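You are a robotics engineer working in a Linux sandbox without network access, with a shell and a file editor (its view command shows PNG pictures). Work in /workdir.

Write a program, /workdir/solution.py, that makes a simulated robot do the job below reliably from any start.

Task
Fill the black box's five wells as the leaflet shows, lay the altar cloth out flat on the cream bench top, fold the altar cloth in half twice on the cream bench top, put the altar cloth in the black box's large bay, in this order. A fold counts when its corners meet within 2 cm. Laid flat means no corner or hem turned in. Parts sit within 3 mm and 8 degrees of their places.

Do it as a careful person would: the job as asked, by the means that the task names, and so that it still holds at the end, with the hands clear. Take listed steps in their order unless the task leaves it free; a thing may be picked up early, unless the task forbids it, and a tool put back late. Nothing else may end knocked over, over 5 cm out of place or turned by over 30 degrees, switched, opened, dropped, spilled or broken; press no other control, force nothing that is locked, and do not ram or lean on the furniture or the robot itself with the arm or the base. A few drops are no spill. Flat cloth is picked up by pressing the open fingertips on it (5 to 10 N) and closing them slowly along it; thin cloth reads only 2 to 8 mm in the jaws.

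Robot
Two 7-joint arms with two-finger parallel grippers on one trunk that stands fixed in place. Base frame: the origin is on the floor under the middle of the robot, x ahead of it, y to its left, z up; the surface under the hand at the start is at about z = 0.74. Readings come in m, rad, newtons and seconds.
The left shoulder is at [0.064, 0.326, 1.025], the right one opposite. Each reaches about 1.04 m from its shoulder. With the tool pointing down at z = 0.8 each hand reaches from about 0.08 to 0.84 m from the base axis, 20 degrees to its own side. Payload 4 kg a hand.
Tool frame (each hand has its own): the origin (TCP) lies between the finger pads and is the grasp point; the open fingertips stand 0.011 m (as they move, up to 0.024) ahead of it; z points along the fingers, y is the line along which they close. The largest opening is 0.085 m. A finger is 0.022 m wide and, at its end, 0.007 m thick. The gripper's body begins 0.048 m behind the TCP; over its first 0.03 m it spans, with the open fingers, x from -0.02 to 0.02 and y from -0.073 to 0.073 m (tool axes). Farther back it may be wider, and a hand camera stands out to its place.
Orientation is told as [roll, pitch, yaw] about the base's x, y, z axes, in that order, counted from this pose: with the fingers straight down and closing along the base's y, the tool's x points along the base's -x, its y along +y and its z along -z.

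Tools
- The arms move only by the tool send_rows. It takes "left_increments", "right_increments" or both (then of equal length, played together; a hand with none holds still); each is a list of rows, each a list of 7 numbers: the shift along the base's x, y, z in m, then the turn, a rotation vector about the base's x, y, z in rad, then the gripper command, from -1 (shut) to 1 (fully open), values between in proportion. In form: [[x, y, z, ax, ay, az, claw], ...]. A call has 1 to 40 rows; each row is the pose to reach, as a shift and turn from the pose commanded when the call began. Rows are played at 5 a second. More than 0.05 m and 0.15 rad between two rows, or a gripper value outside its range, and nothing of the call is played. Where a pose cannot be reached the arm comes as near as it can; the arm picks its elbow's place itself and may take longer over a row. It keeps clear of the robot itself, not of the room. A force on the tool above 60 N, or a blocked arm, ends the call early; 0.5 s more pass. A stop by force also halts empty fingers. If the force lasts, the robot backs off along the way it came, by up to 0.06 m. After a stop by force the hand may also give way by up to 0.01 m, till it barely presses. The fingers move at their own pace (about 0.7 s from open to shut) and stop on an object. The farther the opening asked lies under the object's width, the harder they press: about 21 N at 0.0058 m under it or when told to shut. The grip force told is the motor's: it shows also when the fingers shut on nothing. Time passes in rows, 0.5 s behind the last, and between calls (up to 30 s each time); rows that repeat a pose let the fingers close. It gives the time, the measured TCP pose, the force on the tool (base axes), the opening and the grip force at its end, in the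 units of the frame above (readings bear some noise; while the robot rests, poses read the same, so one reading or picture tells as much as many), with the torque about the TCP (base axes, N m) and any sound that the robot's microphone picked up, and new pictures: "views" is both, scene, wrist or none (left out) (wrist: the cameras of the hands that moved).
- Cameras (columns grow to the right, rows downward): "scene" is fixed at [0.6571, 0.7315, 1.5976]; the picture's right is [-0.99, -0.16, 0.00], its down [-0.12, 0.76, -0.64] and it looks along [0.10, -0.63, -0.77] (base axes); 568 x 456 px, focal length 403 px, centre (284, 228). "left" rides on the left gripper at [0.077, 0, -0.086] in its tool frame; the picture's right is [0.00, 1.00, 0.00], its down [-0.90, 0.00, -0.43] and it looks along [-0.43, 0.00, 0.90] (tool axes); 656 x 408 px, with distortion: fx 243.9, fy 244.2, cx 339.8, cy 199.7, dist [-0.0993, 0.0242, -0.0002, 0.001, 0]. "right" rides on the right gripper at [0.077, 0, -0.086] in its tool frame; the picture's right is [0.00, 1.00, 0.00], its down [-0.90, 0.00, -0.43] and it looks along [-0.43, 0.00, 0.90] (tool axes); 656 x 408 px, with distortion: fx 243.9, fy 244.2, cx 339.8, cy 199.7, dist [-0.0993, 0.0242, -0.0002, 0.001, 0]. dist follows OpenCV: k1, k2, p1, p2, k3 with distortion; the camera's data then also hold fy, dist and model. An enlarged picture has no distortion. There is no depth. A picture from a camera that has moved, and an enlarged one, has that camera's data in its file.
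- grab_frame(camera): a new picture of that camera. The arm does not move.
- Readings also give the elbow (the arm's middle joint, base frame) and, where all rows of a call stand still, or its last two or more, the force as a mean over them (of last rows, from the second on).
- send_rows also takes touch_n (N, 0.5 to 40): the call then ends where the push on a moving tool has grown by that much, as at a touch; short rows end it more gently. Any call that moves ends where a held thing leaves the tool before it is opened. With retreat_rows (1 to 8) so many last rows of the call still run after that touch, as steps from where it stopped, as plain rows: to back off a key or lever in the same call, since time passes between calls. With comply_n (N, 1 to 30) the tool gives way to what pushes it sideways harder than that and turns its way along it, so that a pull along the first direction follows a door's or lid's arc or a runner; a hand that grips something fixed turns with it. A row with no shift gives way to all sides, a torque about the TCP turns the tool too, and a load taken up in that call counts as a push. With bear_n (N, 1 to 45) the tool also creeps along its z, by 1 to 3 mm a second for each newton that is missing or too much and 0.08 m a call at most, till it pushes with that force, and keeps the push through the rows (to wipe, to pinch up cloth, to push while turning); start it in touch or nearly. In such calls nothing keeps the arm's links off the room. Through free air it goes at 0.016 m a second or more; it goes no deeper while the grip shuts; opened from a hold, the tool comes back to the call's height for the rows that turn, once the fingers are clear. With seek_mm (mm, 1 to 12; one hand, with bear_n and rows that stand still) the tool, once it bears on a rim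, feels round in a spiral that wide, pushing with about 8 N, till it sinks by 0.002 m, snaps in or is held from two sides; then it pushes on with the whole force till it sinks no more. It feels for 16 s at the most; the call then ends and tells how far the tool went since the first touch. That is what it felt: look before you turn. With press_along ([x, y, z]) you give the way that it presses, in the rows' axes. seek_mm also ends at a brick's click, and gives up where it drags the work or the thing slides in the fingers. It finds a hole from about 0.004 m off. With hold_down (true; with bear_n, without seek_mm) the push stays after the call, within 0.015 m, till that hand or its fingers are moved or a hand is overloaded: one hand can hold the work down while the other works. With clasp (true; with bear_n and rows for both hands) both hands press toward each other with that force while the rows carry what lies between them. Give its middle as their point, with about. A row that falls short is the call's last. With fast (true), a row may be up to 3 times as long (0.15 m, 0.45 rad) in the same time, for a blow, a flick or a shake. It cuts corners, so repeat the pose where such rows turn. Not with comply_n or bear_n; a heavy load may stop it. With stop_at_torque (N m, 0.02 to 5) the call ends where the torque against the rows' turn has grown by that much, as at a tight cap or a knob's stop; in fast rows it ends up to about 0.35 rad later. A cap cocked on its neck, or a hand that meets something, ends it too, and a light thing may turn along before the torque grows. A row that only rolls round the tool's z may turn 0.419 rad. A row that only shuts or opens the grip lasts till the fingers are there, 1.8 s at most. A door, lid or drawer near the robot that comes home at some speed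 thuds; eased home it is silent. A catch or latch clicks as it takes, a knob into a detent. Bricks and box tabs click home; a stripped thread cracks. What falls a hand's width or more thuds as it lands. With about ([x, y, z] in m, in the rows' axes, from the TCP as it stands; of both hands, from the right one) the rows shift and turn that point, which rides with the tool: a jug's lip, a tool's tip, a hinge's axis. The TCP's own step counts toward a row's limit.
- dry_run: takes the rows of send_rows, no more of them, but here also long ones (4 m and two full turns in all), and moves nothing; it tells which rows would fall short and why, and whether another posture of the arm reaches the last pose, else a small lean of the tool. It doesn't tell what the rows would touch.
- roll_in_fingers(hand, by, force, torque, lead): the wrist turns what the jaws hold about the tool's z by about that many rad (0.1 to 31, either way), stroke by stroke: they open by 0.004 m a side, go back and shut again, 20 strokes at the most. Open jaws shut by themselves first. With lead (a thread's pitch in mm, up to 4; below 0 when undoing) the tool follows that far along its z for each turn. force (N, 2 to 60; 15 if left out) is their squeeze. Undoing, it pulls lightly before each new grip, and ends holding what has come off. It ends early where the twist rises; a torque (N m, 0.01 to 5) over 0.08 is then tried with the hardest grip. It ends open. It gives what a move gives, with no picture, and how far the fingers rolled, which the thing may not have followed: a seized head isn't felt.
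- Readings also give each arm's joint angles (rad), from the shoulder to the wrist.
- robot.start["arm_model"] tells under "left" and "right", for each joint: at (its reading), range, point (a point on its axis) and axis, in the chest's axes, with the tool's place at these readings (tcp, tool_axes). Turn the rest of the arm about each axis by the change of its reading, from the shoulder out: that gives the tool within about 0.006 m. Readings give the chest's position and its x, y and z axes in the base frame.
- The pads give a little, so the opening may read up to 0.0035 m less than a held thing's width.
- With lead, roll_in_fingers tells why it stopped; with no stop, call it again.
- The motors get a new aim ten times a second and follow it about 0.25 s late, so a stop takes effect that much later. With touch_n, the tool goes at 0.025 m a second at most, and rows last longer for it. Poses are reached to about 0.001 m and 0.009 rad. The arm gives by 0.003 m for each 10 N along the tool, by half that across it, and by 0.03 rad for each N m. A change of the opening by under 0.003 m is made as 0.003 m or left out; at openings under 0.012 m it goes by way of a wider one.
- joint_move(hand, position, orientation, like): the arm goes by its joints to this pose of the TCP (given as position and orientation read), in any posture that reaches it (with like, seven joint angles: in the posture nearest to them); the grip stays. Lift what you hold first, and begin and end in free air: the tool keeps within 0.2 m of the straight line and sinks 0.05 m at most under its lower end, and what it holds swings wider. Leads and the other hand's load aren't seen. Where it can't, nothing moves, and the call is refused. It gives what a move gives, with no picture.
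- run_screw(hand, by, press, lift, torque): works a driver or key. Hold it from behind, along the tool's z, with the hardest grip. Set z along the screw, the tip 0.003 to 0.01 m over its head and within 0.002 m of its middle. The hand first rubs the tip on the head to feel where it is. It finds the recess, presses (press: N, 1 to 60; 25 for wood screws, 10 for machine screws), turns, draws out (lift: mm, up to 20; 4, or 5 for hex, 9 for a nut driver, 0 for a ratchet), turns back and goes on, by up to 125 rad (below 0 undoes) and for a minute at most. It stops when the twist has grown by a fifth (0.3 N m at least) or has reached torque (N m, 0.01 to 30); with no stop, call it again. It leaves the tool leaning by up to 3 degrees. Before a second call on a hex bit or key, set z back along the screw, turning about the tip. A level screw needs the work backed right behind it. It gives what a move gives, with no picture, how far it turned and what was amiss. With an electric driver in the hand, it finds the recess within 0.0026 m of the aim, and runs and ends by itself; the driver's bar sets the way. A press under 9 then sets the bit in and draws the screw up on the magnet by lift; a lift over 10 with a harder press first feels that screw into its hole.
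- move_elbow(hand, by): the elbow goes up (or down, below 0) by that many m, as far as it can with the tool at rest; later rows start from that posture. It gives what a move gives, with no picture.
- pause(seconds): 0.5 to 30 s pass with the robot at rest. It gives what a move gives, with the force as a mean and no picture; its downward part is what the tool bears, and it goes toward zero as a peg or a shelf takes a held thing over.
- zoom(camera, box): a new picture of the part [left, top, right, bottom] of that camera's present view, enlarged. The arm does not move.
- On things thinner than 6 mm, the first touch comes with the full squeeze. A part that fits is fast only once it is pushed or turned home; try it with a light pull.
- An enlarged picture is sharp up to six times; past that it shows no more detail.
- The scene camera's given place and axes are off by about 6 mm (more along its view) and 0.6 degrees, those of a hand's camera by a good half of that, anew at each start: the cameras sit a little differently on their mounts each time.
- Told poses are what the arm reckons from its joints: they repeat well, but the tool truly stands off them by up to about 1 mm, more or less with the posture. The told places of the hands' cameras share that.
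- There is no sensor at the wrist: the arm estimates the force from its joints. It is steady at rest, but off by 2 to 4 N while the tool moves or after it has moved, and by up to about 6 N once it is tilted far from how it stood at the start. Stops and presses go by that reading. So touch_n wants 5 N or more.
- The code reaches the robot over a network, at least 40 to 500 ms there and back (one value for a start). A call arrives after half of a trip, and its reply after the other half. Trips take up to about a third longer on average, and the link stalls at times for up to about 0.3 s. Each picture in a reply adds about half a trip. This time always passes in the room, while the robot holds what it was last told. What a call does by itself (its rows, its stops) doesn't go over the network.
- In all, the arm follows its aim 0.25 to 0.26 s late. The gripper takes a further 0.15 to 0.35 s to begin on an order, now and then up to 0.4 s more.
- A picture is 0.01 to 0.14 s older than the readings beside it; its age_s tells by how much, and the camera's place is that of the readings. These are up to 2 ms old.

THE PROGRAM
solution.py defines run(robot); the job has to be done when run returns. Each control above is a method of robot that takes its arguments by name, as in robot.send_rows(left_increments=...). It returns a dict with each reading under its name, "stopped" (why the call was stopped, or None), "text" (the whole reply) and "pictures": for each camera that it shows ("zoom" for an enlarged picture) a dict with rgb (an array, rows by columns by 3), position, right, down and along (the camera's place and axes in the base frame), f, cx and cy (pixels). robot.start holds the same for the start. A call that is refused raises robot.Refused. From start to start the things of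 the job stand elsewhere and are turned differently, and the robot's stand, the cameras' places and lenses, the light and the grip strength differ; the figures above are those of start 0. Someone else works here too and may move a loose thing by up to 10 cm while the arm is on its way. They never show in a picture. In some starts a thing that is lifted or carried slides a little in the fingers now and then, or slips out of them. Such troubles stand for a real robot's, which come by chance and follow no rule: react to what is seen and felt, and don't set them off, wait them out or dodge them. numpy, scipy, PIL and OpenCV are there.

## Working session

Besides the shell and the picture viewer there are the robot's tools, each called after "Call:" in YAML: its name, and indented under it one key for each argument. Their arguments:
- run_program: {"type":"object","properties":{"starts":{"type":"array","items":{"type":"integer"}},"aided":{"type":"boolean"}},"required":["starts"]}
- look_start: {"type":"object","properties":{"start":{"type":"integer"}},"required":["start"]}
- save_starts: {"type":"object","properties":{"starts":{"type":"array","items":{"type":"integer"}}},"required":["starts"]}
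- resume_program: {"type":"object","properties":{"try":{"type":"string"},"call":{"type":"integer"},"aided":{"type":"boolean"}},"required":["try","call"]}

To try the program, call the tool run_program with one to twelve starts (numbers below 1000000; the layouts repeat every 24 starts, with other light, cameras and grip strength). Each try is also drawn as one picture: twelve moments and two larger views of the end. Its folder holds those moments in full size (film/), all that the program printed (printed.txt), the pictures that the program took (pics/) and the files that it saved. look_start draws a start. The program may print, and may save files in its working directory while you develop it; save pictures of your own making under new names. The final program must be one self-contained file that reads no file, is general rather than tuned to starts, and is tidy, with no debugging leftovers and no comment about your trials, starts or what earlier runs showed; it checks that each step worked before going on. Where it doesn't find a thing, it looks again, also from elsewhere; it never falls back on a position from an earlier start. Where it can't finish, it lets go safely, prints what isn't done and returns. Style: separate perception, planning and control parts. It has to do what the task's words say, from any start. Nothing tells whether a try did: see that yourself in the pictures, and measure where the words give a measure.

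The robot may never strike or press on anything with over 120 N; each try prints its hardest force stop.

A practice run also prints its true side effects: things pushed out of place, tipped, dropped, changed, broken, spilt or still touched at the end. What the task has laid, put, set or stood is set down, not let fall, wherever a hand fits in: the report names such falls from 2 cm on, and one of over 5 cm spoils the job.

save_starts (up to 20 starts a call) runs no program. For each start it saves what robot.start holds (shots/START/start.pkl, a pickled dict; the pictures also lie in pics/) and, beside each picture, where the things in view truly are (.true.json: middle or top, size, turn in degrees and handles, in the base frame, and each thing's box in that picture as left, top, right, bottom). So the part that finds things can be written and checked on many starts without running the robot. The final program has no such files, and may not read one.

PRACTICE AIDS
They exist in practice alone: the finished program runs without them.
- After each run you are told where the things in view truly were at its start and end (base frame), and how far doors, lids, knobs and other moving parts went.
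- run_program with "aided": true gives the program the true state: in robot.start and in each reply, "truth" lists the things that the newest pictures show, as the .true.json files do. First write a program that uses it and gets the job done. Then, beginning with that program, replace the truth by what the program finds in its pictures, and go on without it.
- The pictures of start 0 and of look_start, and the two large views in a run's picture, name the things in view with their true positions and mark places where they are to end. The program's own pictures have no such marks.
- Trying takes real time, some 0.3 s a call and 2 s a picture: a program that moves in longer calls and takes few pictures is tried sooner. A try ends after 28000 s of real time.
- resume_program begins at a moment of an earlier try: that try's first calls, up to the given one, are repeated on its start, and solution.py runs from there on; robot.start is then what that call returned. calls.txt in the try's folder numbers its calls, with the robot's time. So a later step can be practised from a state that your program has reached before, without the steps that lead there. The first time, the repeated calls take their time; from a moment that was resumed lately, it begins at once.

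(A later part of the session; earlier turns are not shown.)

```bash
cd /workdir; sed -n '218,402p' src/f2_plan_cloth.py; for r in 117_start130 120_start119 120_start14 120_start16; do echo == $r; grep -E "AGAIN|survey|flat\?|end " runs/$r/log.txt | sed -n '/AGAIN/,$p' | cut -c1-130 | head -40; done
```

```text
BY_EDGE, BY_DIAGONAL = Stretch(0.245, PI / 4, SPREAD), Stretch(0.375, PI / 2, UNFURL)


def footprint(goal, sweep, trail=None):
    """The laid cloth's corners, counter-clockwise from the left end of the held side."""
    lead, trail, half = -sweep.lead, trail or sweep.trail, sweep.width / 2
    return np.array([goal.point(*corner, goal.origin[2]) for corner in ((lead, half), (lead, -half), (trail, -half), (trail, half))])


def handholds(outline, attempt):
    """The outline's corners, the most promising first, and after them places within it."""
    lots = np.random.default_rng(attempt)
    corners = sorted(outline.corners(), key=lambda corner: -corner.merit - 0.1 * attempt * lots.random())
    return corners + [Corner(outline.middle + share * (point - outline.middle), bearing(outline.middle - point), 0.0)
                      for share in (0.3, 0.7) for point in outline.points[::30]]


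class Layout:
    """Plans where on the bench the cloth is worked, so that each later step stays in reach."""

    def __init__(self, bench, box, box_hand, usual, berth=ARMS_BERTH, slack=0.0):
        """With `usual`, only the leans of the hands that suit each step best are tried.
        With `slack`, one hand may lay the hem down tilted so much more, and the other makes up for it."""
        self.bench, self.box, self.box_hand, self.usual, self.berth, self.slack = bench, box, box_hand, usual, berth, slack
        self.places = {}

    def leans(self, best, others):
        return best if self.usual else best + others

    def side_by_side(self, poses):
        """Whether both hands can come down to these poses together."""
        return all(hands_apart({hand: (at_height(at, z), axes) for hand, (at, axes) in poses.items()}, self.berth)
                   for z in (TOUCH_Z, OVER_CLOTH))

    def is_free(self, quad, border=0.01, gap=0.04):
        """Whether the four-sided patch lies on the bench's front half, this far from its edge and from the box."""
        rim = np.vstack([np.linspace(a, b, 8) for a, b in zip(quad, np.roll(quad, 1, 0))])
        wells = np.array([well_of(self.box, part) for part in PARTS])
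        aheads = self.bench.local(rim)[:, 0]
        return (border < aheads.min() and aheads.max() < 0.38 and box_clearance(self.box, rim).min() > gap
                and np.linalg.norm(rim[:, None] - wells, axis=-1).min() > 0.11)

    def is_clear(self, point):
        """Whether fingertips can press here: on the bench beside the box, or well inside its bay."""
        return (0.012 < self.bench.local(point)[0] < 0.38 and box_clearance(self.box, point) > 0.05
                or np.abs(self.box.local(point)).max() < BAY_HALF - 0.055)

    def goals(self, sweep):
        """Free places for the held line, those first that lie near both arms with the cloth trailing away from it."""
        if sweep not in self.places:
            options, depth = [], sweep.lead + sweep.trail
            for quarter, ahead, left in itertools.product(range(4), (0.0, 0.035, 0.08), np.arange(-0.6, 0.61, 0.03)):
                way = self.bench.yaw + quarter * PI / 2
                middle = self.bench.point(sweep.border + ahead + (sweep.width if quarter % 2 else depth) / 2, left, BENCH_Z)
                goal = Frame(middle + (sweep.lead - depth / 2) * heading(way), way)
                if self.is_free(footprint(goal, sweep, max(sweep.trail, sweep.waypoints[1][0]))):
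                    options.append((max(span(middle, SHOULDER[hand]) for hand in HANDS) + 0.1 * abs(wrap(way)), goal))
            self.places[sweep] = [goal for _, goal in sorted(options, key=lambda option: option[0])]
        return self.places[sweep]

    def lay(self, hold, sweep):
        """A goal and the route that lays the held cloth there, or None."""
        if hold.poses(hold.line, sweep.lift[1], 0.0, sweep.waypoints[0][3], TIGHT):
            for goal in self.goals(sweep):
                route = hold.route(goal, sweep, TIGHT)
                if route:
                    return goal, route
        return None

    def landing(self, point):
        """Places where hanging cloth can be set down, the nearest to this point first."""
        spots = self.bench.grid([0.1], np.arange(-0.5, 0.51, 0.03), BENCH_Z)[0]
        return sorted(spots, key=lambda spot: span(spot, point) + (box_clearance(self.box, spot) < 0.18))

    # ---- spreading

    def corner_pinches(self, hand, corner):
        point = corner.point + CORNER_INSET * heading(corner.inward)
        return [pinch for askew in (0.0, 0.5, -0.5) if self.is_clear(point) for pinch in
                pinches_along(hand, point, corner.inward + askew, (CORNER_LEAN, 0.1, 0.6, -0.35, -0.6), TIGHT)]

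    def stretch(self, stretch, first, second):
        """Which hand takes which of the two corners, and how: (stretch, {hand: Corner}, {hand: Pinch}) or None."""
        for hands in sorted(itertools.permutations(HANDS), key=lambda hands: (second.point - first.point)[1] * OUTWARD[hands[0]]):
            corners = dict(zip(hands, (first, second)))
            for pair in itertools.product(*(self.corner_pinches(hand, corners[hand])[:4] for hand in hands)):
                pinches = dict(zip(hands, pair))
                hold = stretch.hold(pinches, corners, stretch.span)
                if (self.side_by_side({hand: pinch.pose() for hand, pinch in pinches.items()})
                        and all(turns_freely(hand, pinches[hand], hold.pinches[hand]) for hand in hands)
                        and hold.poses(hold.line, 0.86, 0.0, 0.6, TIGHT) and self.lay(hold, stretch.sweep)):
                    return stretch, corners, pinches
        return None

    def by_edge(self, outline, attempt):
        """The most promising stretch between neighbouring corners. Later attempts draw lots between close ones,
        so that none repeats for ever."""
        corners = outline.triangle() or [corner for corner in outline.corners()
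                                         if corner.merit > 0.4 and outline.share > MOSTLY_OPEN]
        lots = np.random.default_rng(attempt)
        pairs = [(first, second) for first, second in zip(corners, corners[1:] + corners[:1])
                 if 0.24 < span(first.point, second.point) < CLOTH_SIDE + 0.015]
        pairs.sort(key=lambda pair: -pair[0].merit - pair[1].merit - 0.1 * attempt * lots.random()
                   - 0.2 * np.sin(self.bench.yaw - bearing(pair[1].point - pair[0].point)))
        return next(filter(None, (self.stretch(BY_EDGE, *pair) for pair in pairs)), None)

    def by_diagonal(self, outline):
        """The stretch between the ends of a cloth that lies so long that these must be opposite corners.
        The triangle is to point at the robot, for then it opens away from it."""
        ends = sorted(outline.tips(outline.farthest), key=lambda end: self.bench.local(end.point)[1])
        return self.stretch(BY_DIAGONAL, *ends) if span(ends[0].point, ends[1].point) > 0.368 else None

    def by_corner(self, corners):
        """The hold on the first of these corners that a hand can take, with the goal and route that lay the cloth out."""
        for corner in corners:
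            for hand in sorted(HANDS, key=lambda hand: span(corner.point, SHOULDER[hand])):
                for pinch in self.corner_pinches(hand, corner)[:1]:
                    hold = Hold({hand: pinch}, Frame(pinch.point, corner.inward))
                    plan = self.lay(hold, HANG)
                    if plan:
                        return hold, *plan
        return None

    def wipe(self, hand, corner, goal, least_lean=0.0):
        """The poses that slide the corner under the fingertips until it lies like the goal, or None."""
        ends = [end.point + WIPE_INSET * heading(end.inward) for end in (corner, goal)]
        swing, poses = np.clip(wrap(goal.inward - corner.inward), -1.2, 1.2), []
        for share in np.linspace(0, 1, 4):
            at = at_height((1 - share) * ends[0] + share * ends[1], TOUCH_Z)
            away, facing = bearing(at - SHOULDER[hand]), bearing(ends[0] - SHOULDER[hand]) + (share - 0.5) * swing
            leaning = (tipped(away, lean) @ tool(facing) for lean in WIPE_LEANS if lean >= least_lean and self.is_clear(at))
            poses.append(next(((at, axes) for axes in leaning if reaches(hand, at, axes, TIGHT)), None))
        return poses if all(poses) else None

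    def wipes(self, moves):
        """Hands for the first of these moves (corner, goal) that one can make, and for a second along with it."""
        alone = [(hand, move) for move in moves for hand in sorted(HANDS, key=lambda hand: span(move[1].point, SHOULDER[hand]))
                 if self.wipe(hand, *move)]
        if not alone:
            return None
        hand, first = alone[0]
        leans = sorted(itertools.product((0.0, 0.5, 0.8), repeat=2), key=sum)
        for second in (move for move in moves if move is not first):
            orders = sorted(itertools.permutations(HANDS), key=lambda hands: (second[1].point - first[1].point)[1] * OUTWARD[hands[0]])
            for least, hands in itertools.product(leans, orders):
                wipes = {hand: self.wipe(hand, *move, lean) for hand, move, lean in zip(hands, (first, second), least)}
                if all(wipes.values()) and all(self.side_by_side(dict(zip(wipes, poses))) for poses in zip(*wipes.values())):
                    return wipes
        return {hand: self.wipe(hand, *first)}

    def draw_out(self, outline):
        """The wipe that draws a plain, outlying corner of the heap along the bench, to the side where there is room."""
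        left = self.bench.local(outline.middle)[1]
        side = np.sign(self.bench.local(self.box.origin)[1] + 0.45 - left)
        outlying = [(corner.merit + 5 * out, corner) for corner in outline.corners()
                    for out in [side * (self.bench.local(corner.point)[1] - left)] if out > 0.03 and corner.merit > 0.6]
        for (_, corner), length in itertools.product(sorted(outlying, key=lambda option: -option[0]), (0.3, 0.25, 0.2)):
            goal = self.bench.point(0.16, left + side * length, BENCH_Z)
            wipes = self.wipes([(corner, Corner(goal, bearing(outline.middle - goal), 1.0))])
            if wipes:
                return wipes
        return None

    def squares(self, near=0.0):
        """The places where the flat cloth can be folded, the nearest to this place along the edge first."""
        for left in sorted(np.arange(-0.6, 0.61, 0.015), key=lambda left: abs(left - near)):
            square = footprint(Frame(self.bench.point(SPREAD.border + SPREAD.lead, left, BENCH_Z), self.bench.yaw), SPREAD)
            if self.is_free(square, gap=0.03) and self.foldable(left, ROOMY):
                yield square

    def square_up(self, outline):
        """The wipes that bring two corners onto a square that can be folded: those that lie far off, or else
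        the two opposite ones that most need drawing apart."""
        corners = outline.four_corners()
        points = np.array([corner.point for corner in corners or ()])
        for square in self.squares(self.bench.local(points.mean(0))[1]) if corners else ():
            square = in_order_of(points, square)
            outward = (square - square.mean(0)) / span(square[0], square.mean(0))
            ways = np.linalg.norm(square - points, axis=1)
            gains = ((square - points) * outward).sum(1) + 0.3 * ways
            order = np.argsort(-ways if np.sort(ways)[-2] > 0.1 else -gains - 100 * (gains + np.roll(gains, 2)))
            return self.wipes([(corners[k], Corner(square[k] + WIPE_BEYOND * outward[k], bearing(-outward[k]), 1.0)) for k in order])
        return None

    # ---- folding
== 117_start130
[337.9] AGAIN after 3
[340.7] survey open 0.27 top 0.772 (675 -378 5) (680 -382 5) (670 -357 8) (698 -384 5) 6 22 24 27 18 39
[340.7] flat? False 0.27 dep 0.007 
[375.1] survey open 0.29 top 0.804 (735 118 6) (729 34 40) (651 -70 1) (736 81 8) 91 206 37 136 57 173
[375.1] flat? False 0.30 dep 0.047 (802 78 m0.7) (743 119 m0.7) (634 12 m0.4) (653 -70 m0.7)
[408.5] survey open 0.4 top 0.78 (682 -142 7) (715 118 1) (730 232 1) (711 -11 1) 262 377 134 115 129 244
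[408.5] flat? False 0.37 dep 0.069 (732 230 m0.9) (655 -92 m0.8)
[442.8] survey open 0.53 top 0.765 (832 -133 1) (635 72 14) (825 311 6) (671 52 1) 285 444 245 305 43 301
[442.8] flat? False 0.52 dep 0.102 (831 312 m0.2)
[469.3] survey open 0.53 top 0.764 (837 -134 5) (639 59 15) (811 307 3) (679 51 1) 277 442 243 302 43 288
[469.3] flat? False 0.51 dep 0.101 (815 306 m0.7) (839 -135 m0.4)
== 120_start119
[246.7] AGAIN after 1
[249.1] survey open 0.96 top 0.747 (520 218 -25) (524 -92 -19) (825 -95 1) (820 216 1) 310 438 301 302 428 311
[249.1] flat? False 0.93 dep 0.010 (817 213 m0.9) (823 -94 m0.9)
[262.6] survey open 1.0 top 0.747 (571 219 1) (574 -92 1) (887 -98 1) (887 218 1) 311 448 316 313 441 316
[262.6] flat? True 0.99 dep 0.005 (884 215 m0.9) (571 218 m1.0) (574 -92 m0.8) (885 -97 m0.9)
[274.5] survey open 0.99 top 0.746 (522 220 -18) (524 -93 -20) (826 -101 1) (828 211 1) 313 443 307 303 430 312
[286.4] survey open 0.98 top 0.746 (521 214 -21) (523 -99 -20) (825 -105 1) (825 208 1) 313 441 305 303 431 313
[321.6] survey open 0.52 top 0.751 (766 207 9) (775 -101 11) (774 -109 1) (766 204 1) 308 316 9 13 305 313
[339.4] survey open 0.51 top 0.749 (829 -32 9) (519 -33 5) (518 -34 -14) (826 -31 1) 310 312 9 19 307 308
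[373.3] survey open 0.27 top 0.759 (718 -35 2) (722 -33 3) (720 -39 12) (717 -33 1) 5 11 2 11 5 13
[395.3] survey open 0.28 top 0.759 (504 42 -11) (504 40 -11) (498 45 -3) (507 42 -13) 2 10 4 11 4 14
[428.0] survey open 0.27 top 0.762 (674 -342 6) (673 -342 8) (671 -339 12) (675 -343 5) 2 7 2 5 4 9
[431.6] end open 0.27 top 0.762 (674 -342 6) (673 -342 8) (671 -339 12) (675 -343 5) 2 7 2 5 4 9
== 120_start14
[234.3] AGAIN after 1
[236.6] survey open 0.96 top 0.747 (520 316 -23) (524 5 -20) (824 3 1) (821 315 1) 311 437 302 301 430 312
[236.6] flat? False 0.93 dep 0.009 (819 314 m0.9) (823 5 m0.9)
[251.5] survey open 1.0 top 0.747 (574 326 1) (574 12 1) (887 7 1) (889 322 1) 314 447 315 313 442 315
[251.5] flat? True 0.99 dep 0.005 (889 321 m0.9) (575 325 m1.0) (575 14 m0.9) (887 8 m1.0)
[263.6] survey open 0.97 top 0.745 (520 324 -18) (525 11 -17) (830 8 1) (828 321 1) 313 443 309 306 434 313
[306.5] survey open 0.51 top 0.76 (760 316 3) (754 5 11) (748 4 1) (749 318 1) 311 312 11 12 313 314
[323.8] survey open 0.51 top 0.758 (826 65 4) (520 58 2) (525 60 -10) (830 77 1) 306 301 13 13 311 306
[355.9] survey open 0.27 top 0.762 (746 61 3) (754 55 1) (751 59 8) (750 71 1) 10 7 11 9 16 14
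[377.5] survey open 0.27 top 0.761 (508 146 -4) (501 144 -9) (503 145 1) (513 136 -6) 9 7 11 10 15 15
[410.8] survey open 0.27 top 0.762 (693 -258 6) (688 -262 6) (690 -254 11) (695 -262 5) 6 7 5 10 7 11
[414.6] end open 0.27 top 0.762 (693 -258 6) (688 -262 6) (690 -254 11) (695 -262 5) 6 7 5 10 7 11
== 120_start16
[327.2] AGAIN after 1
[330.2] survey open 0.95 top 0.747 (646 -90 -17) (430 -314 -31) (631 -518 1) (860 -310 1) 311 429 307 288 431 309
[330.2] flat? False 0.92 dep 0.009 (858 -311 m0.9) (631 -517 m0.8)
[345.1] survey open 0.99 top 0.749 (619 -131 1) (435 -386 1) (684 -567 1) (872 -318 1) 314 441 315 308 442 312
[345.1] flat? True 0.96 dep 0.005 (869 -317 m0.9) (620 -133 m1.0) (436 -385 m0.6) (685 -565 m0.8)
[361.9] survey open 0.98 top 0.751 (660 -136 1) (442 -365 1) (659 -584 1) (879 -363 1) 316 448 315 308 437 312
[361.9] flat? True 0.97 dep 0.005 (876 -364 m0.9) (659 -138 m1.0) (443 -365 m0.8) (659 -583 m0.8)
[378.4] survey open 0.97 top 0.747 (627 -108 -19) (409 -330 -20) (620 -546 1) (844 -326 1) 311 439 308 303 436 314
[415.1] survey open 0.51 top 0.751 (768 -245 6) (554 -472 11) (548 -471 1) (767 -249 1) 312 315 6 12 309 312
[432.0] survey open 0.51 top 0.748 (677 -494 6) (462 -268 3) (465 -269 -11) (674 -492 1) 312 310 6 14 308 306
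[461.6] survey open 0.27 top 0.761 (635 -455 2) (637 -465 1) (640 -462 8) (633 -454 1) 10 10 2 8 12 13
```

```bash
cd /workdir; cat dev/strip.sh; dev/strip.sh; python3 dev/unused.py; python3 -m pyflakes solution.py 2>&1 | head; wc solution.py; grep -n "DEV\|log(\|show(" solution.py | head; cp solution.py tmp/final_124.py; rm -rf tmp/src_124; cp -r src tmp/src_124; diff tmp/final_122.py solution.py | head -80
```

```text
#!/bin/bash
# builds the final, self-contained program
cd /workdir; cat src/a_head.py src/d_view.py src/e_kit.py src/e2_cloth.py src/b_reach.py src/f_plan_kit.py src/f2_plan_cloth.py src/c_control.py src/g_eyes.py src/h_wells.py src/i_cloth.py src/j_run.py | grep -v '# DEV$' > solution.py
python3 - <<'E'
import re,ast
s=open('solution.py').read()
s=re.sub(r'\n{4,}','\n\n\n',s)
s=re.sub(r'([^\n])\n\n(# ={20,}\n# [A-Z])',r'\1\n\n\n\2',s)
open('solution.py','w').write(s); ast.parse(s)
E
python3 -m pyflakes solution.py 2>/dev/null; grep -n "log(\|show(\|DEBUG\|truth" solution.py; wc solution.py
119:    hues, burnt = np.log(rgb[:, ::2] / rgb[:, 1:2]), rgb[:, 0] > 249
135:    logs = np.log((rgb + 4) / (white + 4).astype(np.float32))
704:        return np.log(self.view.sample(self.view.shade[2], pixels) + 0.01), plain
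  2477  14792 126126 solution.py
unused ['run']
undefined set()
longest 138
python3.13: No module named pyflakes
  2477  14792 126126 solution.py
119:    hues, burnt = np.log(rgb[:, ::2] / rgb[:, 1:2]), rgb[:, 0] > 249
135:    logs = np.log((rgb + 4) / (white + 4).astype(np.float32))
704:        return np.log(self.view.sample(self.view.shade[2], pixels) + 0.01), plain
112,118c112,127
<     """The colour of the lit bench top in a picture that shows much of it."""
<     rgb = np.asarray(rgb)[::4, ::4].reshape(-1, 3).astype(float)
<     red, green, blue = rgb.T
<     pale = rgb[(blue > 0.6 * red) & (blue < 0.99 * red) & (green > 0.8 * red) & (green > 90)]
<     if len(pale) < 200:
<         return np.array([215.0, 205.0, 180.0])
<     return np.median(pale[pale[:, 1] >= np.percentile(pale[:, 1], 55)], axis=0)
---
>     """The colour of the lit bench top in a picture that shows much of it.
>     Its hue is the commonest among the bright pixels that are not overexposed."""
>     def lit(pixels):
>         return np.median(pixels[pixels[:, 1] >= np.percentile(pixels[:, 1], 55)], axis=0)
> 
>     rgb = np.maximum(cv2.blur(np.asarray(rgb).astype(np.float32), (3, 3))[::4, ::4].reshape(-1, 3), 1)
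>     rgb = rgb[rgb[:, 2] > 0.62 * np.percentile(rgb[:, 2], 90)]
>     hues, burnt = np.log(rgb[:, ::2] / rgb[:, 1:2]), rgb[:, 0] > 249
>     counts, *bins = np.histogram2d(*hues.T, [np.arange(-0.15, 0.3, 0.01), np.arange(-0.34, 0.06, 0.01)],
>                                    weights=~burnt * rgb[:, 1] ** 3)
>     peak = np.unravel_index(cv2.GaussianBlur(counts, (0, 0), 1.5).argmax(), counts.shape)
>     alike = ~burnt & np.all(np.abs(hues - [edges[k] for edges, k in zip(bins, peak)]) < 0.07, axis=1)
>     if alike.sum() < 100:
>         return lit(rgb)
>     hue, strength = lit(rgb[alike]), lit(rgb[alike | burnt])
>     return np.maximum(hue * strength[2] / hue[2], strength)
1084,1085c1093,1094
< TWO_LAYERS = Lay(0.005, 0.04, ((-0.52, 0.6, 0.35, 0.7), (0.03, 0.92, 0.15, 0.35), (0.6, 0.575, -0.05, 0.05)),
<                  ((0.002, 0.014, -0.05, -0.05), (0.022, 0.022, -0.05, 0.2), (0.032, 0.064, 0.05, 0.35)))
---
> TWO_LAYERS = Lay(0.002, 0.04, ((-0.52, 0.6, 0.35, 0.7), (0.03, 0.92, 0.15, 0.35), (0.6, 0.575, -0.05, 0.05)),
>                  ((0.005, 0.014, -0.05, -0.05), (0.025, 0.022, -0.05, 0.2), (0.035, 0.064, 0.05, 0.35)))
2039,2041c2048,2054
<     def check(self, view):
<         """Note which parts the picture shows in their wells."""
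<         self.seated = {part for part in PARTS if shows_in_well(view, self.box, part)}
---
>     def check(self, first):
>         """Note which parts stand in their wells, by this picture and, while one does not show, by others from elsewhere."""
>         self.seated = set()
>         for view in itertools.chain([first], self.lookouts()):
>             self.seated |= {part for part in PARTS if shows_in_well(view, self.box, part)}
>             if len(self.seated) == len(PARTS):
>                 break
```

Call:
run_program:
  starts: [300,301,302,303,304,305,306,307,308,309,310,311]

```text
start 300: the program ran to its end; ended at 383 s after 176 calls; force stops 0; side effects: none; picture: runs/124_start300/film.png
truly, at the start (base frame, m): altar kit box middle [0.708, -0.308, 0.757], turned -96.0 degrees; votive candle middle [0.548, -0.38, 0.769], turned -100.0 degrees; moon oil bottle middle [0.54, -0.161, 0.779], turned -94.0 degrees; rose salt jar middle [0.545, -0.505, 0.771], turned -97.0 degrees; jade point middle [0.548, -0.328, 0.776], turned -66.0 degrees; incense tube middle [0.619, -0.515, 0.772], turned -119.0 degrees; altar cloth middle [0.677, 0.299, 0.761], its own corners [[0.578, 0.373, 0.742], [0.596, 0.225, 0.741], [0.648, 0.178, 0.741], [0.799, 0.33, 0.741]], 33% lying open; cream bench top top [0.85, 0.0, 0.74], turned 180.0 degrees; black box's large bay top [0.711, -0.282, 0.744], turned 174.0 degrees
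truly, at the end (base frame, m): altar kit box middle [0.708, -0.308, 0.757], turned -96.0 degrees; votive candle middle [0.777, -0.421, 0.781], turned -151.0 degrees; moon oil bottle middle [0.735, -0.417, 0.791], turned -94.0 degrees; rose salt jar middle [0.695, -0.412, 0.783], turned -98.0 degrees; jade point middle [0.654, -0.407, 0.788], turned -66.0 degrees; incense tube middle [0.615, -0.403, 0.784], turned -120.0 degrees; altar cloth middle [0.702, -0.281, 0.747], its own corners [[0.635, -0.357, 0.747], [0.633, -0.359, 0.748], [0.63, -0.347, 0.752], [0.635, -0.36, 0.745]], 26% lying open; cream bench top top [0.85, 0.0, 0.74], turned 180.0 degrees; black box's large bay top [0.711, -0.282, 0.744], turned 174.0 degrees
The job is done.

start 301: the program ran to its end; ended at 374 s after 172 calls; force stops 0; side effects: none; picture: runs/124_start301/film.png
truly, at the start (base frame, m): altar kit box middle [0.752, -0.389, 0.757], turned -93.0 degrees; votive candle middle [0.594, -0.416, 0.769], turned -94.0 degrees; moon oil bottle middle [0.585, -0.331, 0.779], turned -83.0 degrees; rose salt jar middle [0.548, -0.54, 0.771], turned -105.0 degrees; jade point middle [0.651, -0.203, 0.776], turned -63.0 degrees; incense tube middle [0.542, -0.44, 0.772], turned -104.0 degrees; altar cloth middle [0.677, 0.299, 0.761], its own corners [[0.578, 0.373, 0.742], [0.596, 0.225, 0.741], [0.648, 0.178, 0.741], [0.799, 0.33, 0.741]], 33% lying open; cream bench top top [0.85, 0.0, 0.74], turned 180.0 degrees; black box's large bay top [0.753, -0.363, 0.744], turned 177.0 degrees
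truly, at the end (base frame, m): altar kit box middle [0.752, -0.387, 0.757], turned -93.0 degrees; votive candle middle [0.828, -0.495, 0.781], turned -114.0 degrees; moon oil bottle middle [0.786, -0.493, 0.791], turned -83.0 degrees; rose salt jar middle [0.745, -0.491, 0.783], turned -104.0 degrees; jade point middle [0.704, -0.489, 0.788], turned -62.0 degrees; incense tube middle [0.665, -0.487, 0.784], turned -104.0 degrees; altar cloth middle [0.748, -0.36, 0.747], its own corners [[0.681, -0.437, 0.746], [0.683, -0.44, 0.747], [0.68, -0.433, 0.752], [0.683, -0.441, 0.745]], 26% lying open; cream bench top top [0.85, 0.0, 0.74], turned 180.0 degrees; black box's large bay top [0.753, -0.361, 0.744], turned 177.0 degrees
The job is done.

start 302: the program ran to its end; ended at 334 s after 172 calls; force stops 0; side effects: none; picture: runs/124_start302/film.png
truly, at the start (base frame, m): altar kit box middle [0.767, -0.223, 0.757], turned -98.0 degrees; votive candle middle [0.586, -0.327, 0.769], turned -82.0 degrees; moon oil bottle middle [0.586, -0.146, 0.779], turned -82.0 degrees; rose salt jar middle [0.693, -0.415, 0.771], turned -111.0 degrees; jade point middle [0.599, -0.27, 0.776], turned -71.0 degrees; incense tube middle [0.718, -0.508, 0.772], turned -74.0 degrees; altar cloth middle [0.727, 0.349, 0.761], its own corners [[0.628, 0.423, 0.742], [0.646, 0.275, 0.741], [0.698, 0.228, 0.741], [0.849, 0.38, 0.741]], 33% lying open; cream bench top top [0.9, 0.05, 0.74], turned 180.0 degrees; black box's large bay top [0.771, -0.197, 0.744], turned 172.0 degrees
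truly, at the end (base frame, m): altar kit box middle [0.768, -0.224, 0.757], turned -98.0 degrees; votive candle middle [0.833, -0.339, 0.781], turned -103.0 degrees; moon oil bottle middle [0.792, -0.333, 0.791], turned -85.0 degrees; rose salt jar middle [0.751, -0.328, 0.783], turned -111.0 degrees; jade point middle [0.711, -0.322, 0.788], turned -68.0 degrees; incense tube middle [0.671, -0.316, 0.784], turned -74.0 degrees; altar cloth middle [0.764, -0.199, 0.748], its own corners [[0.686, -0.266, 0.747], [0.689, -0.267, 0.748], [0.688, -0.259, 0.753], [0.683, -0.267, 0.745]], 27% lying open; cream bench top top [0.9, 0.05, 0.74], turned 180.0 degrees; black box's large bay top [0.771, -0.198, 0.744], turned 172.0 degrees
The job is done.

start 303: the program ran to its end; ended at 404 s after 228 calls; force stops 0; side effects: none; picture: runs/124_start303/film.png
truly, at the start (base frame, m): altar kit box middle [0.723, -0.379, 0.757], turned -105.0 degrees; votive candle middle [0.525, -0.353, 0.769], turned -93.0 degrees; moon oil bottle middle [0.534, -0.161, 0.779], turned -62.0 degrees; rose salt jar middle [0.541, -0.54, 0.771], turned -121.0 degrees; jade point middle [0.611, -0.184, 0.776], turned -31.0 degrees; incense tube middle [0.553, -0.416, 0.772], turned -95.0 degrees; altar cloth middle [0.677, 0.299, 0.761], its own corners [[0.578, 0.373, 0.742], [0.596, 0.225, 0.741], [0.648, 0.178, 0.741], [0.799, 0.33, 0.741]], 33% lying open; cream bench top top [0.85, 0.0, 0.74], turned 180.0 degrees; black box's large bay top [0.729, -0.353, 0.744], turned 165.0 degrees
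truly, at the end (base frame, m): altar kit box middle [0.725, -0.377, 0.757], turned -105.0 degrees; votive candle middle [0.776, -0.499, 0.781], turned -93.0 degrees; moon oil bottle middle [0.736, -0.488, 0.791], turned -62.0 degrees; rose salt jar middle [0.696, -0.477, 0.783], turned -121.0 degrees; jade point middle [0.656, -0.466, 0.788], turned -15.0 degrees; incense tube middle [0.619, -0.456, 0.784], turned -94.0 degrees; altar cloth middle [0.731, -0.35, 0.748], its own corners [[0.646, -0.409, 0.747], [0.647, -0.414, 0.747], [0.649, -0.408, 0.75], [0.647, -0.409, 0.745]], 27% lying open; cream bench top top [0.85, 0.0, 0.74], turned 180.0 degrees; black box's large bay top [0.732, -0.352, 0.744], turned 165.0 degrees
The job is done.

start 304: the program ran to its end; ended at 362 s after 183 calls; force stops 0; side effects: none; picture: runs/124_start304/film.png
truly, at the start (base frame, m): altar kit box middle [0.387, -0.71, 0.757], turned -116.0 degrees; votive candle middle [0.175, -0.656, 0.769], turned -153.0 degrees; moon oil bottle middle [0.322, -0.527, 0.779], turned -107.0 degrees; rose salt jar middle [0.191, -0.828, 0.771], turned -146.0 degrees; jade point middle [0.23, -0.593, 0.776], turned -116.0 degrees; incense tube middle [0.154, -0.755, 0.772], turned -102.0 degrees; altar cloth middle [0.761, -0.267, 0.761], its own corners [[0.743, -0.145, 0.742], [0.652, -0.262, 0.741], [0.655, -0.333, 0.741], [0.869, -0.331, 0.741]], 33% lying open; cream bench top top [0.672, -0.601, 0.74], turned 135.0 degrees; black box's large bay top [0.399, -0.687, 0.744], turned 154.0 degrees
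truly, at the end (base frame, m): altar kit box middle [0.389, -0.707, 0.757], turned -117.0 degrees; votive candle middle [0.415, -0.837, 0.781], turned -154.0 degrees; moon oil bottle middle [0.377, -0.818, 0.791], turned 112.0 degrees; rose salt jar middle [0.34, -0.8, 0.783], turned -146.0 degrees; jade point middle [0.303, -0.782, 0.788], turned -146.0 degrees; incense tube middle [0.269, -0.764, 0.784], turned -103.0 degrees; altar cloth middle [0.393, -0.682, 0.747], its own corners [[0.299, -0.721, 0.747], [0.298, -0.725, 0.747], [0.304, -0.718, 0.753], [0.297, -0.722, 0.745]], 27% lying open; cream bench top top [0.672, -0.601, 0.74], turned 135.0 degrees; black box's large bay top [0.4, -0.684, 0.744], turned 153.0 degrees
The job is done.

start 305: the program ran to its end; ended at 394 s after 201 calls; force stops 0; side effects: none; picture: runs/124_start305/film.png
truly, at the start (base frame, m): altar kit box middle [0.752, -0.328, 0.757], turned -90.0 degrees; votive candle middle [0.605, -0.308, 0.769], turned -76.0 degrees; moon oil bottle middle [0.596, -0.243, 0.779], turned -86.0 degrees; rose salt jar middle [0.722, -0.507, 0.771], turned -51.0 degrees; jade point middle [0.658, -0.16, 0.776], turned -95.0 degrees; incense tube middle [0.607, -0.438, 0.772], turned -78.0 degrees; altar cloth middle [0.727, 0.349, 0.761], its own corners [[0.628, 0.423, 0.742], [0.646, 0.275, 0.741], [0.698, 0.228, 0.741], [0.849, 0.38, 0.741]], 33% lying open; cream bench top top [0.9, 0.05, 0.74], turned 180.0 degrees; black box's large bay top [0.752, -0.302, 0.744], turned 180.0 degrees
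truly, at the end (base frame, m): altar kit box middle [0.755, -0.322, 0.757], turned -90.0 degrees; votive candle middle [0.836, -0.427, 0.781], turned -105.0 degrees; moon oil bottle middle [0.793, -0.427, 0.791], turned -86.0 degrees; rose salt jar middle [0.752, -0.427, 0.783], turned -51.0 degrees; jade point middle [0.712, -0.427, 0.788], turned -60.0 degrees; incense tube middle [0.672, -0.426, 0.784], turned -78.0 degrees; altar cloth middle [0.752, -0.294, 0.748], its own corners [[0.687, -0.371, 0.747], [0.687, -0.376, 0.747], [0.687, -0.372, 0.754], [0.687, -0.373, 0.745]], 27% lying open; cream bench top top [0.9, 0.05, 0.74], turned 180.0 degrees; black box's large bay top [0.755, -0.296, 0.744], turned 180.0 degrees
The job is done.

start 306: the program ran to its end; ended at 334 s after 171 calls; force stops 0; side effects: none; picture: runs/124_start306/film.png
truly, at the start (base frame, m): altar kit box middle [0.697, -0.356, 0.757], turned -89.0 degrees; votive candle middle [0.549, -0.369, 0.769], turned -88.0 degrees; moon oil bottle middle [0.559, -0.249, 0.779], turned -94.0 degrees; rose salt jar middle [0.643, -0.543, 0.771], turned -111.0 degrees; jade point middle [0.553, -0.319, 0.776], turned -73.0 degrees; incense tube middle [0.53, -0.445, 0.772], turned -58.0 degrees; altar cloth middle [0.677, 0.299, 0.761], its own corners [[0.578, 0.373, 0.742], [0.596, 0.226, 0.741], [0.648, 0.178, 0.741], [0.799, 0.33, 0.741]], 33% lying open; cream bench top top [0.85, 0.0, 0.74], turned -180.0 degrees; black box's large bay top [0.697, -0.33, 0.744], turned -179.0 degrees
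truly, at the end (base frame, m): altar kit box middle [0.698, -0.356, 0.757], turned -89.0 degrees; votive candle middle [0.78, -0.46, 0.781], turned -128.0 degrees; moon oil bottle middle [0.738, -0.461, 0.791], turned -84.0 degrees; rose salt jar middle [0.697, -0.461, 0.783], turned -111.0 degrees; jade point middle [0.656, -0.461, 0.788], turned -119.0 degrees; incense tube middle [0.617, -0.461, 0.784], turned -57.0 degrees; altar cloth middle [0.694, -0.329, 0.748], its own corners [[0.63, -0.407, 0.746], [0.627, -0.41, 0.746], [0.626, -0.4, 0.752], [0.632, -0.411, 0.745]], 27% lying open; cream bench top top [0.85, 0.0, 0.74], turned -180.0 degrees; black box's large bay top [0.697, -0.33, 0.744], turned -179.0 degrees
The job is done.

start 307: the program ran to its end; ended at 408 s after 190 calls; force stops 0; side effects: none; picture: runs/124_start307/film.png
truly, at the start (base frame, m): altar kit box middle [0.701, -0.386, 0.757], turned -84.0 degrees; votive candle middle [0.539, -0.384, 0.769], turned -107.0 degrees; moon oil bottle middle [0.603, -0.153, 0.779], turned -57.0 degrees; rose salt jar middle [0.532, -0.523, 0.771], turned -93.0 degrees; jade point middle [0.549, -0.309, 0.776], turned -73.0 degrees; incense tube middle [0.522, -0.435, 0.772], turned -96.0 degrees; altar cloth middle [0.677, 0.299, 0.761], its own corners [[0.578, 0.373, 0.742], [0.596, 0.225, 0.741], [0.648, 0.178, 0.741], [0.799, 0.33, 0.741]], 33% lying open; cream bench top top [0.85, 0.0, 0.74], turned 180.0 degrees; black box's large bay top [0.698, -0.36, 0.744], turned -174.0 degrees
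truly, at the end (base frame, m): altar kit box middle [0.701, -0.387, 0.757], turned -84.0 degrees; votive candle middle [0.793, -0.484, 0.781], turned -112.0 degrees; moon oil bottle middle [0.751, -0.488, 0.791], turned -56.0 degrees; rose salt jar middle [0.71, -0.492, 0.783], turned -94.0 degrees; jade point middle [0.669, -0.496, 0.788], turned -115.0 degrees; incense tube middle [0.63, -0.501, 0.784], turned -96.0 degrees; altar cloth middle [0.693, -0.362, 0.747], its own corners [[0.639, -0.448, 0.747], [0.639, -0.452, 0.747], [0.636, -0.444, 0.753], [0.64, -0.451, 0.745]], 27% lying open; cream bench top top [0.85, 0.0, 0.74], turned 180.0 degrees; black box's large bay top [0.699, -0.361, 0.744], turned -174.0 degrees
The job is done.

start 308: the program ran to its end; ended at 383 s after 198 calls; force stops 0; side effects: none; picture: runs/124_start308/film.png
truly, at the start (base frame, m): altar kit box middle [0.765, -0.293, 0.757], turned -91.0 degrees; votive candle middle [0.615, -0.321, 0.769], turned -114.0 degrees; moon oil bottle middle [0.582, -0.135, 0.779], turned -119.0 degrees; rose salt jar middle [0.604, -0.476, 0.771], turned -101.0 degrees; jade point middle [0.593, -0.264, 0.776], turned -79.0 degrees; incense tube middle [0.589, -0.385, 0.772], turned -108.0 degrees; altar cloth middle [0.727, 0.349, 0.761], its own corners [[0.628, 0.423, 0.742], [0.646, 0.275, 0.741], [0.698, 0.228, 0.741], [0.849, 0.38, 0.741]], 33% lying open; cream bench top top [0.9, 0.05, 0.74], turned 180.0 degrees; black box's large bay top [0.765, -0.267, 0.744], turned 179.0 degrees
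truly, at the end (base frame, m): altar kit box middle [0.766, -0.293, 0.757], turned -91.0 degrees; votive candle middle [0.845, -0.399, 0.781], turned -153.0 degrees; moon oil bottle middle [0.803, -0.398, 0.791], turned -120.0 degrees; rose salt jar middle [0.761, -0.397, 0.783], turned -101.0 degrees; jade point middle [0.721, -0.397, 0.788], turned -62.0 degrees; incense tube middle [0.682, -0.396, 0.784], turned -107.0 degrees; altar cloth middle [0.765, -0.262, 0.748], its own corners [[0.696, -0.335, 0.747], [0.696, -0.343, 0.748], [0.696, -0.336, 0.753], [0.696, -0.338, 0.745]], 27% lying open; cream bench top top [0.9, 0.05, 0.74], turned 180.0 degrees; black box's large bay top [0.766, -0.267, 0.744], turned 179.0 degrees
The job is done.

start 309: the program ran to its end; ended at 394 s after 186 calls; force stops 0; side effects: none; picture: runs/124_start309/film.png
truly, at the start (base frame, m): altar kit box middle [0.765, -0.282, 0.757], turned -92.0 degrees; votive candle middle [0.607, -0.344, 0.769], turned -88.0 degrees; moon oil bottle middle [0.574, -0.158, 0.779], turned -84.0 degrees; rose salt jar middle [0.713, -0.532, 0.771], turned -72.0 degrees; jade point middle [0.581, -0.259, 0.776], turned -80.0 degrees; incense tube middle [0.616, -0.422, 0.772], turned -89.0 degrees; altar cloth middle [0.727, 0.349, 0.761], its own corners [[0.628, 0.423, 0.742], [0.646, 0.275, 0.741], [0.698, 0.228, 0.741], [0.849, 0.38, 0.741]], 33% lying open; cream bench top top [0.9, 0.05, 0.74], turned 180.0 degrees; black box's large bay top [0.766, -0.256, 0.744], turned 178.0 degrees
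truly, at the end (base frame, m): altar kit box middle [0.766, -0.282, 0.757], turned -92.0 degrees; votive candle middle [0.842, -0.391, 0.781], turned -87.0 degrees; moon oil bottle middle [0.801, -0.389, 0.791], turned -83.0 degrees; rose salt jar middle [0.759, -0.387, 0.783], turned -72.0 degrees; jade point middle [0.718, -0.386, 0.788], turned -62.0 degrees; incense tube middle [0.68, -0.384, 0.784], turned -88.0 degrees; altar cloth middle [0.76, -0.256, 0.748], its own corners [[0.688, -0.327, 0.747], [0.691, -0.333, 0.746], [0.692, -0.328, 0.753], [0.685, -0.328, 0.745]], 27% lying open; cream bench top top [0.9, 0.05, 0.74], turned 180.0 degrees; black box's large bay top [0.767, -0.256, 0.744], turned 178.0 degrees
The job is done.

start 310: the program ran to its end; ended at 361 s after 189 calls; force stops 0; side effects: none; picture: runs/124_start310/film.png
truly, at the start (base frame, m): altar kit box middle [0.749, -0.249, 0.757], turned -92.0 degrees; votive candle middle [0.585, -0.2, 0.769], turned -75.0 degrees; moon oil bottle middle [0.6, -0.142, 0.779], turned -109.0 degrees; rose salt jar middle [0.595, -0.387, 0.771], turned -60.0 degrees; jade point middle [0.632, -0.057, 0.776], turned -61.0 degrees; incense tube middle [0.599, -0.322, 0.772], turned -101.0 degrees; altar cloth middle [0.727, 0.449, 0.761], its own corners [[0.628, 0.523, 0.742], [0.646, 0.375, 0.741], [0.698, 0.328, 0.741], [0.849, 0.48, 0.741]], 33% lying open; cream bench top top [0.9, 0.15, 0.74], turned 180.0 degrees; black box's large bay top [0.75, -0.223, 0.744], turned 178.0 degrees
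truly, at the end (base frame, m): altar kit box middle [0.75, -0.248, 0.757], turned -92.0 degrees; votive candle middle [0.828, -0.356, 0.781], turned -95.0 degrees; moon oil bottle middle [0.786, -0.354, 0.791], turned -108.0 degrees; rose salt jar middle [0.745, -0.353, 0.783], turned -59.0 degrees; jade point middle [0.704, -0.351, 0.788], turned -62.0 degrees; incense tube middle [0.665, -0.35, 0.784], turned -102.0 degrees; altar cloth middle [0.75, -0.216, 0.748], its own corners [[0.682, -0.29, 0.747], [0.683, -0.295, 0.748], [0.68, -0.288, 0.753], [0.681, -0.292, 0.745]], 27% lying open; cream bench top top [0.9, 0.15, 0.74], turned 180.0 degrees; black box's large bay top [0.751, -0.222, 0.744], turned 178.0 degrees
The job is done.

start 311: the program ran to its end; ended at 370 s after 183 calls; force stops 0; side effects: none; picture: runs/124_start311/film.png
truly, at the start (base frame, m): altar kit box middle [0.749, -0.297, 0.757], turned -95.0 degrees; votive candle middle [0.575, -0.327, 0.769], turned -93.0 degrees; moon oil bottle middle [0.652, -0.113, 0.779], turned -79.0 degrees; rose salt jar middle [0.708, -0.51, 0.771], turned -103.0 degrees; jade point middle [0.595, -0.278, 0.776], turned -70.0 degrees; incense tube middle [0.572, -0.376, 0.772], turned -98.0 degrees; altar cloth middle [0.727, 0.349, 0.761], its own corners [[0.628, 0.423, 0.742], [0.646, 0.275, 0.741], [0.698, 0.228, 0.741], [0.849, 0.38, 0.741]], 33% lying open; cream bench top top [0.9, 0.05, 0.74], turned 180.0 degrees; black box's large bay top [0.751, -0.271, 0.744], turned 175.0 degrees
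truly, at the end (base frame, m): altar kit box middle [0.751, -0.296, 0.757], turned -95.0 degrees; votive candle middle [0.823, -0.407, 0.781], turned 177.0 degrees; moon oil bottle middle [0.781, -0.403, 0.791], turned -78.0 degrees; rose salt jar middle [0.741, -0.4, 0.783], turned -104.0 degrees; jade point middle [0.699, -0.396, 0.788], turned -65.0 degrees; incense tube middle [0.661, -0.394, 0.784], turned -98.0 degrees; altar cloth middle [0.753, -0.267, 0.748], its own corners [[0.674, -0.332, 0.747], [0.679, -0.341, 0.746], [0.681, -0.336, 0.752], [0.675, -0.331, 0.745]], 27% lying open; cream bench top top [0.9, 0.05, 0.74], turned 180.0 degrees; black box's large bay top [0.753, -0.27, 0.744], turned 175.0 degrees
The job is done.
```

```bash
cd /workdir; cat dev/judge.py; head -c 900 tmp/r122.txt; cat dev/stages.py; ls runs/124_start300
```

```text
# rows: start | box x y yaw | five parts x y z | four corners
import numpy as np,sys,itertools
WELLS=[0.0808,0.0387,-0.0024,None,None]
import re
s=open('/workdir/src/e_kit.py').read()
ns={}; exec(open('/workdir/src/a_head.py').read()+open('/workdir/src/d_view.py').read()+s,ns)
for line in open(sys.argv[1]):
    v=np.array(re.findall(r'-?\d+\.?\d*',line),float)
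    if not len(v): continue
    st,(bx,by,yaw),P,C=int(v[0]),v[1:4],v[4:19].reshape(5,3),v[19:31].reshape(4,3)
    yaw=np.radians(yaw); box=ns['Frame'](np.array([bx,by,0])-0.026*ns['heading'](yaw),yaw)
    off=[ns['span'](ns['well_of'](box,p),q) for p,q in zip(ns['PARTS'],P)]
    g={(i,j):np.linalg.norm(C[i]-C[j]) for i,j in itertools.combinations(range(4),2)}
    print(st,'wells mm',np.round(np.array(off)*1000,1),'z',P[:,2],'gaps',' '.join('%d%d:%.0f'%(*k,1000*d) for k,d in g.items()),'max %.1f'%(1000*max(g.values())))
216 0.76 -0.338 -80 0.858 -0.428 0.781 0.817 -0.435 0.791 0.776 -0.442 0.783 0.735 -0.449 0.788 0.697 -0.456 0.784 [0.703, -0.397, 0.747], [0.705, -0.402, 0.748], [0.698, -0.391, 0.752], [0.701, -0.4, 0.745]
217 0.782 -0.285 -93 0.857 -0.394 0.781 0.815 -0.391 0.791 0.775 -0.389 0.783 0.734 -0.388 0.788 0.694 -0.385 0.784 [0.708, -0.341, 0.747], [0.711, -0.333, 0.748], [0.708, -0.324, 0.753], [0.707, -0.343, 0.745]
218 0.755 -0.392 -94 0.829 -0.503 0.781 0.787 -0.5 0.791 0.745 -0.497 0.783 0.705 -0.494 0.788 0.666 -0.491 0.784 [0.685, -0.437, 0.747], [0.685, -0.441, 0.748], [0.684, -0.435, 0.753], [0.685, -0.438, 0.745]
219 0.774 -0.376 -95 0.846 -0.487 0.781 0.805 -0.484 0.791 0.764 -0.48 0.783 0.723 -0.477 0.788 0.684 -0.474 0.784 [0.703, -0.422, 0.746], [0.701, -0.426, 0.747], [0.701, -0.417, 0.752], [0.704, -0.426, 0.745]
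220 0.754 -0.324 -93 0.83 -0.433 0.781 0.788 -0.431 0.791 0.74# for each try of a run: the close-ups of the flat cloth, the half, the quarter and the bay
import sys,glob,json,cv2,numpy as np,os
ns={}; exec(''.join(open('/workdir/src/%s.py'%n).read() for n in ('a_head','d_view','e_kit','e2_cloth')),ns); ns['log']=lambda *a:None
def load(f,white=None):
    j=json.load(open(f[:-3]+'json')); j['rgb']=cv2.imread(f)[...,::-1].copy(); return j
rows=[]
for d in sorted(glob.glob(f'/workdir/runs/{sys.argv[1]}_start*'),key=lambda d:int(d.split('start')[-1]))[int(sys.argv[2]):int(sys.argv[3])]:
    seq=[]; white=None
    for f in sorted(glob.glob(d+'/pics/*.png')):
        if 'scene' in f or 'left' in f: continue
        if 'right' in f: last=f; continue
        p=load(f); w=ns['bench_colour'](load(last)['rgb'])
        try: o=ns['find_cloth'](ns['View'](p,np.zeros(6),w))
        except Exception as e: o=None
        if o and o.share>0.2: seq.append((f,o.share,ns['lies_flat'](o),p))
    flat=[s for s in seq if s[2]]; i=seq.index(flat[0]) if flat else 0
    half=next(s for s in seq[i:] if s[1]<0.6); i=[s[0] for s in seq].index(half[0]); q=next(s for s in seq[i:] if s[1]<0.33)
    ims=[]
    for s in (flat[0] if flat else seq[0],half,q,seq[-1]):
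        im=cv2.resize(s[3]['rgb'][...,::-1],(400,249),interpolation=cv2.INTER_AREA).copy(); im=(255*(im/255.)**0.75).astype(np.uint8)
        cv2.putText(im,'%s %s %.2f'%(d.split('start')[-1],os.path.basename(s[0])[:3],s[1]),(3,14),0,0.5,(0,0,255),1); ims.append(im)
    rows.append(np.hstack(ims)); print(d[-8:],[round(s[1],2) for s in seq])
cv2.imwrite('/workdir/tmp/%s.png'%sys.argv[4],np.vstack(rows))
calls.txt
film
film.png
pics
printed.txt
solution.py
```

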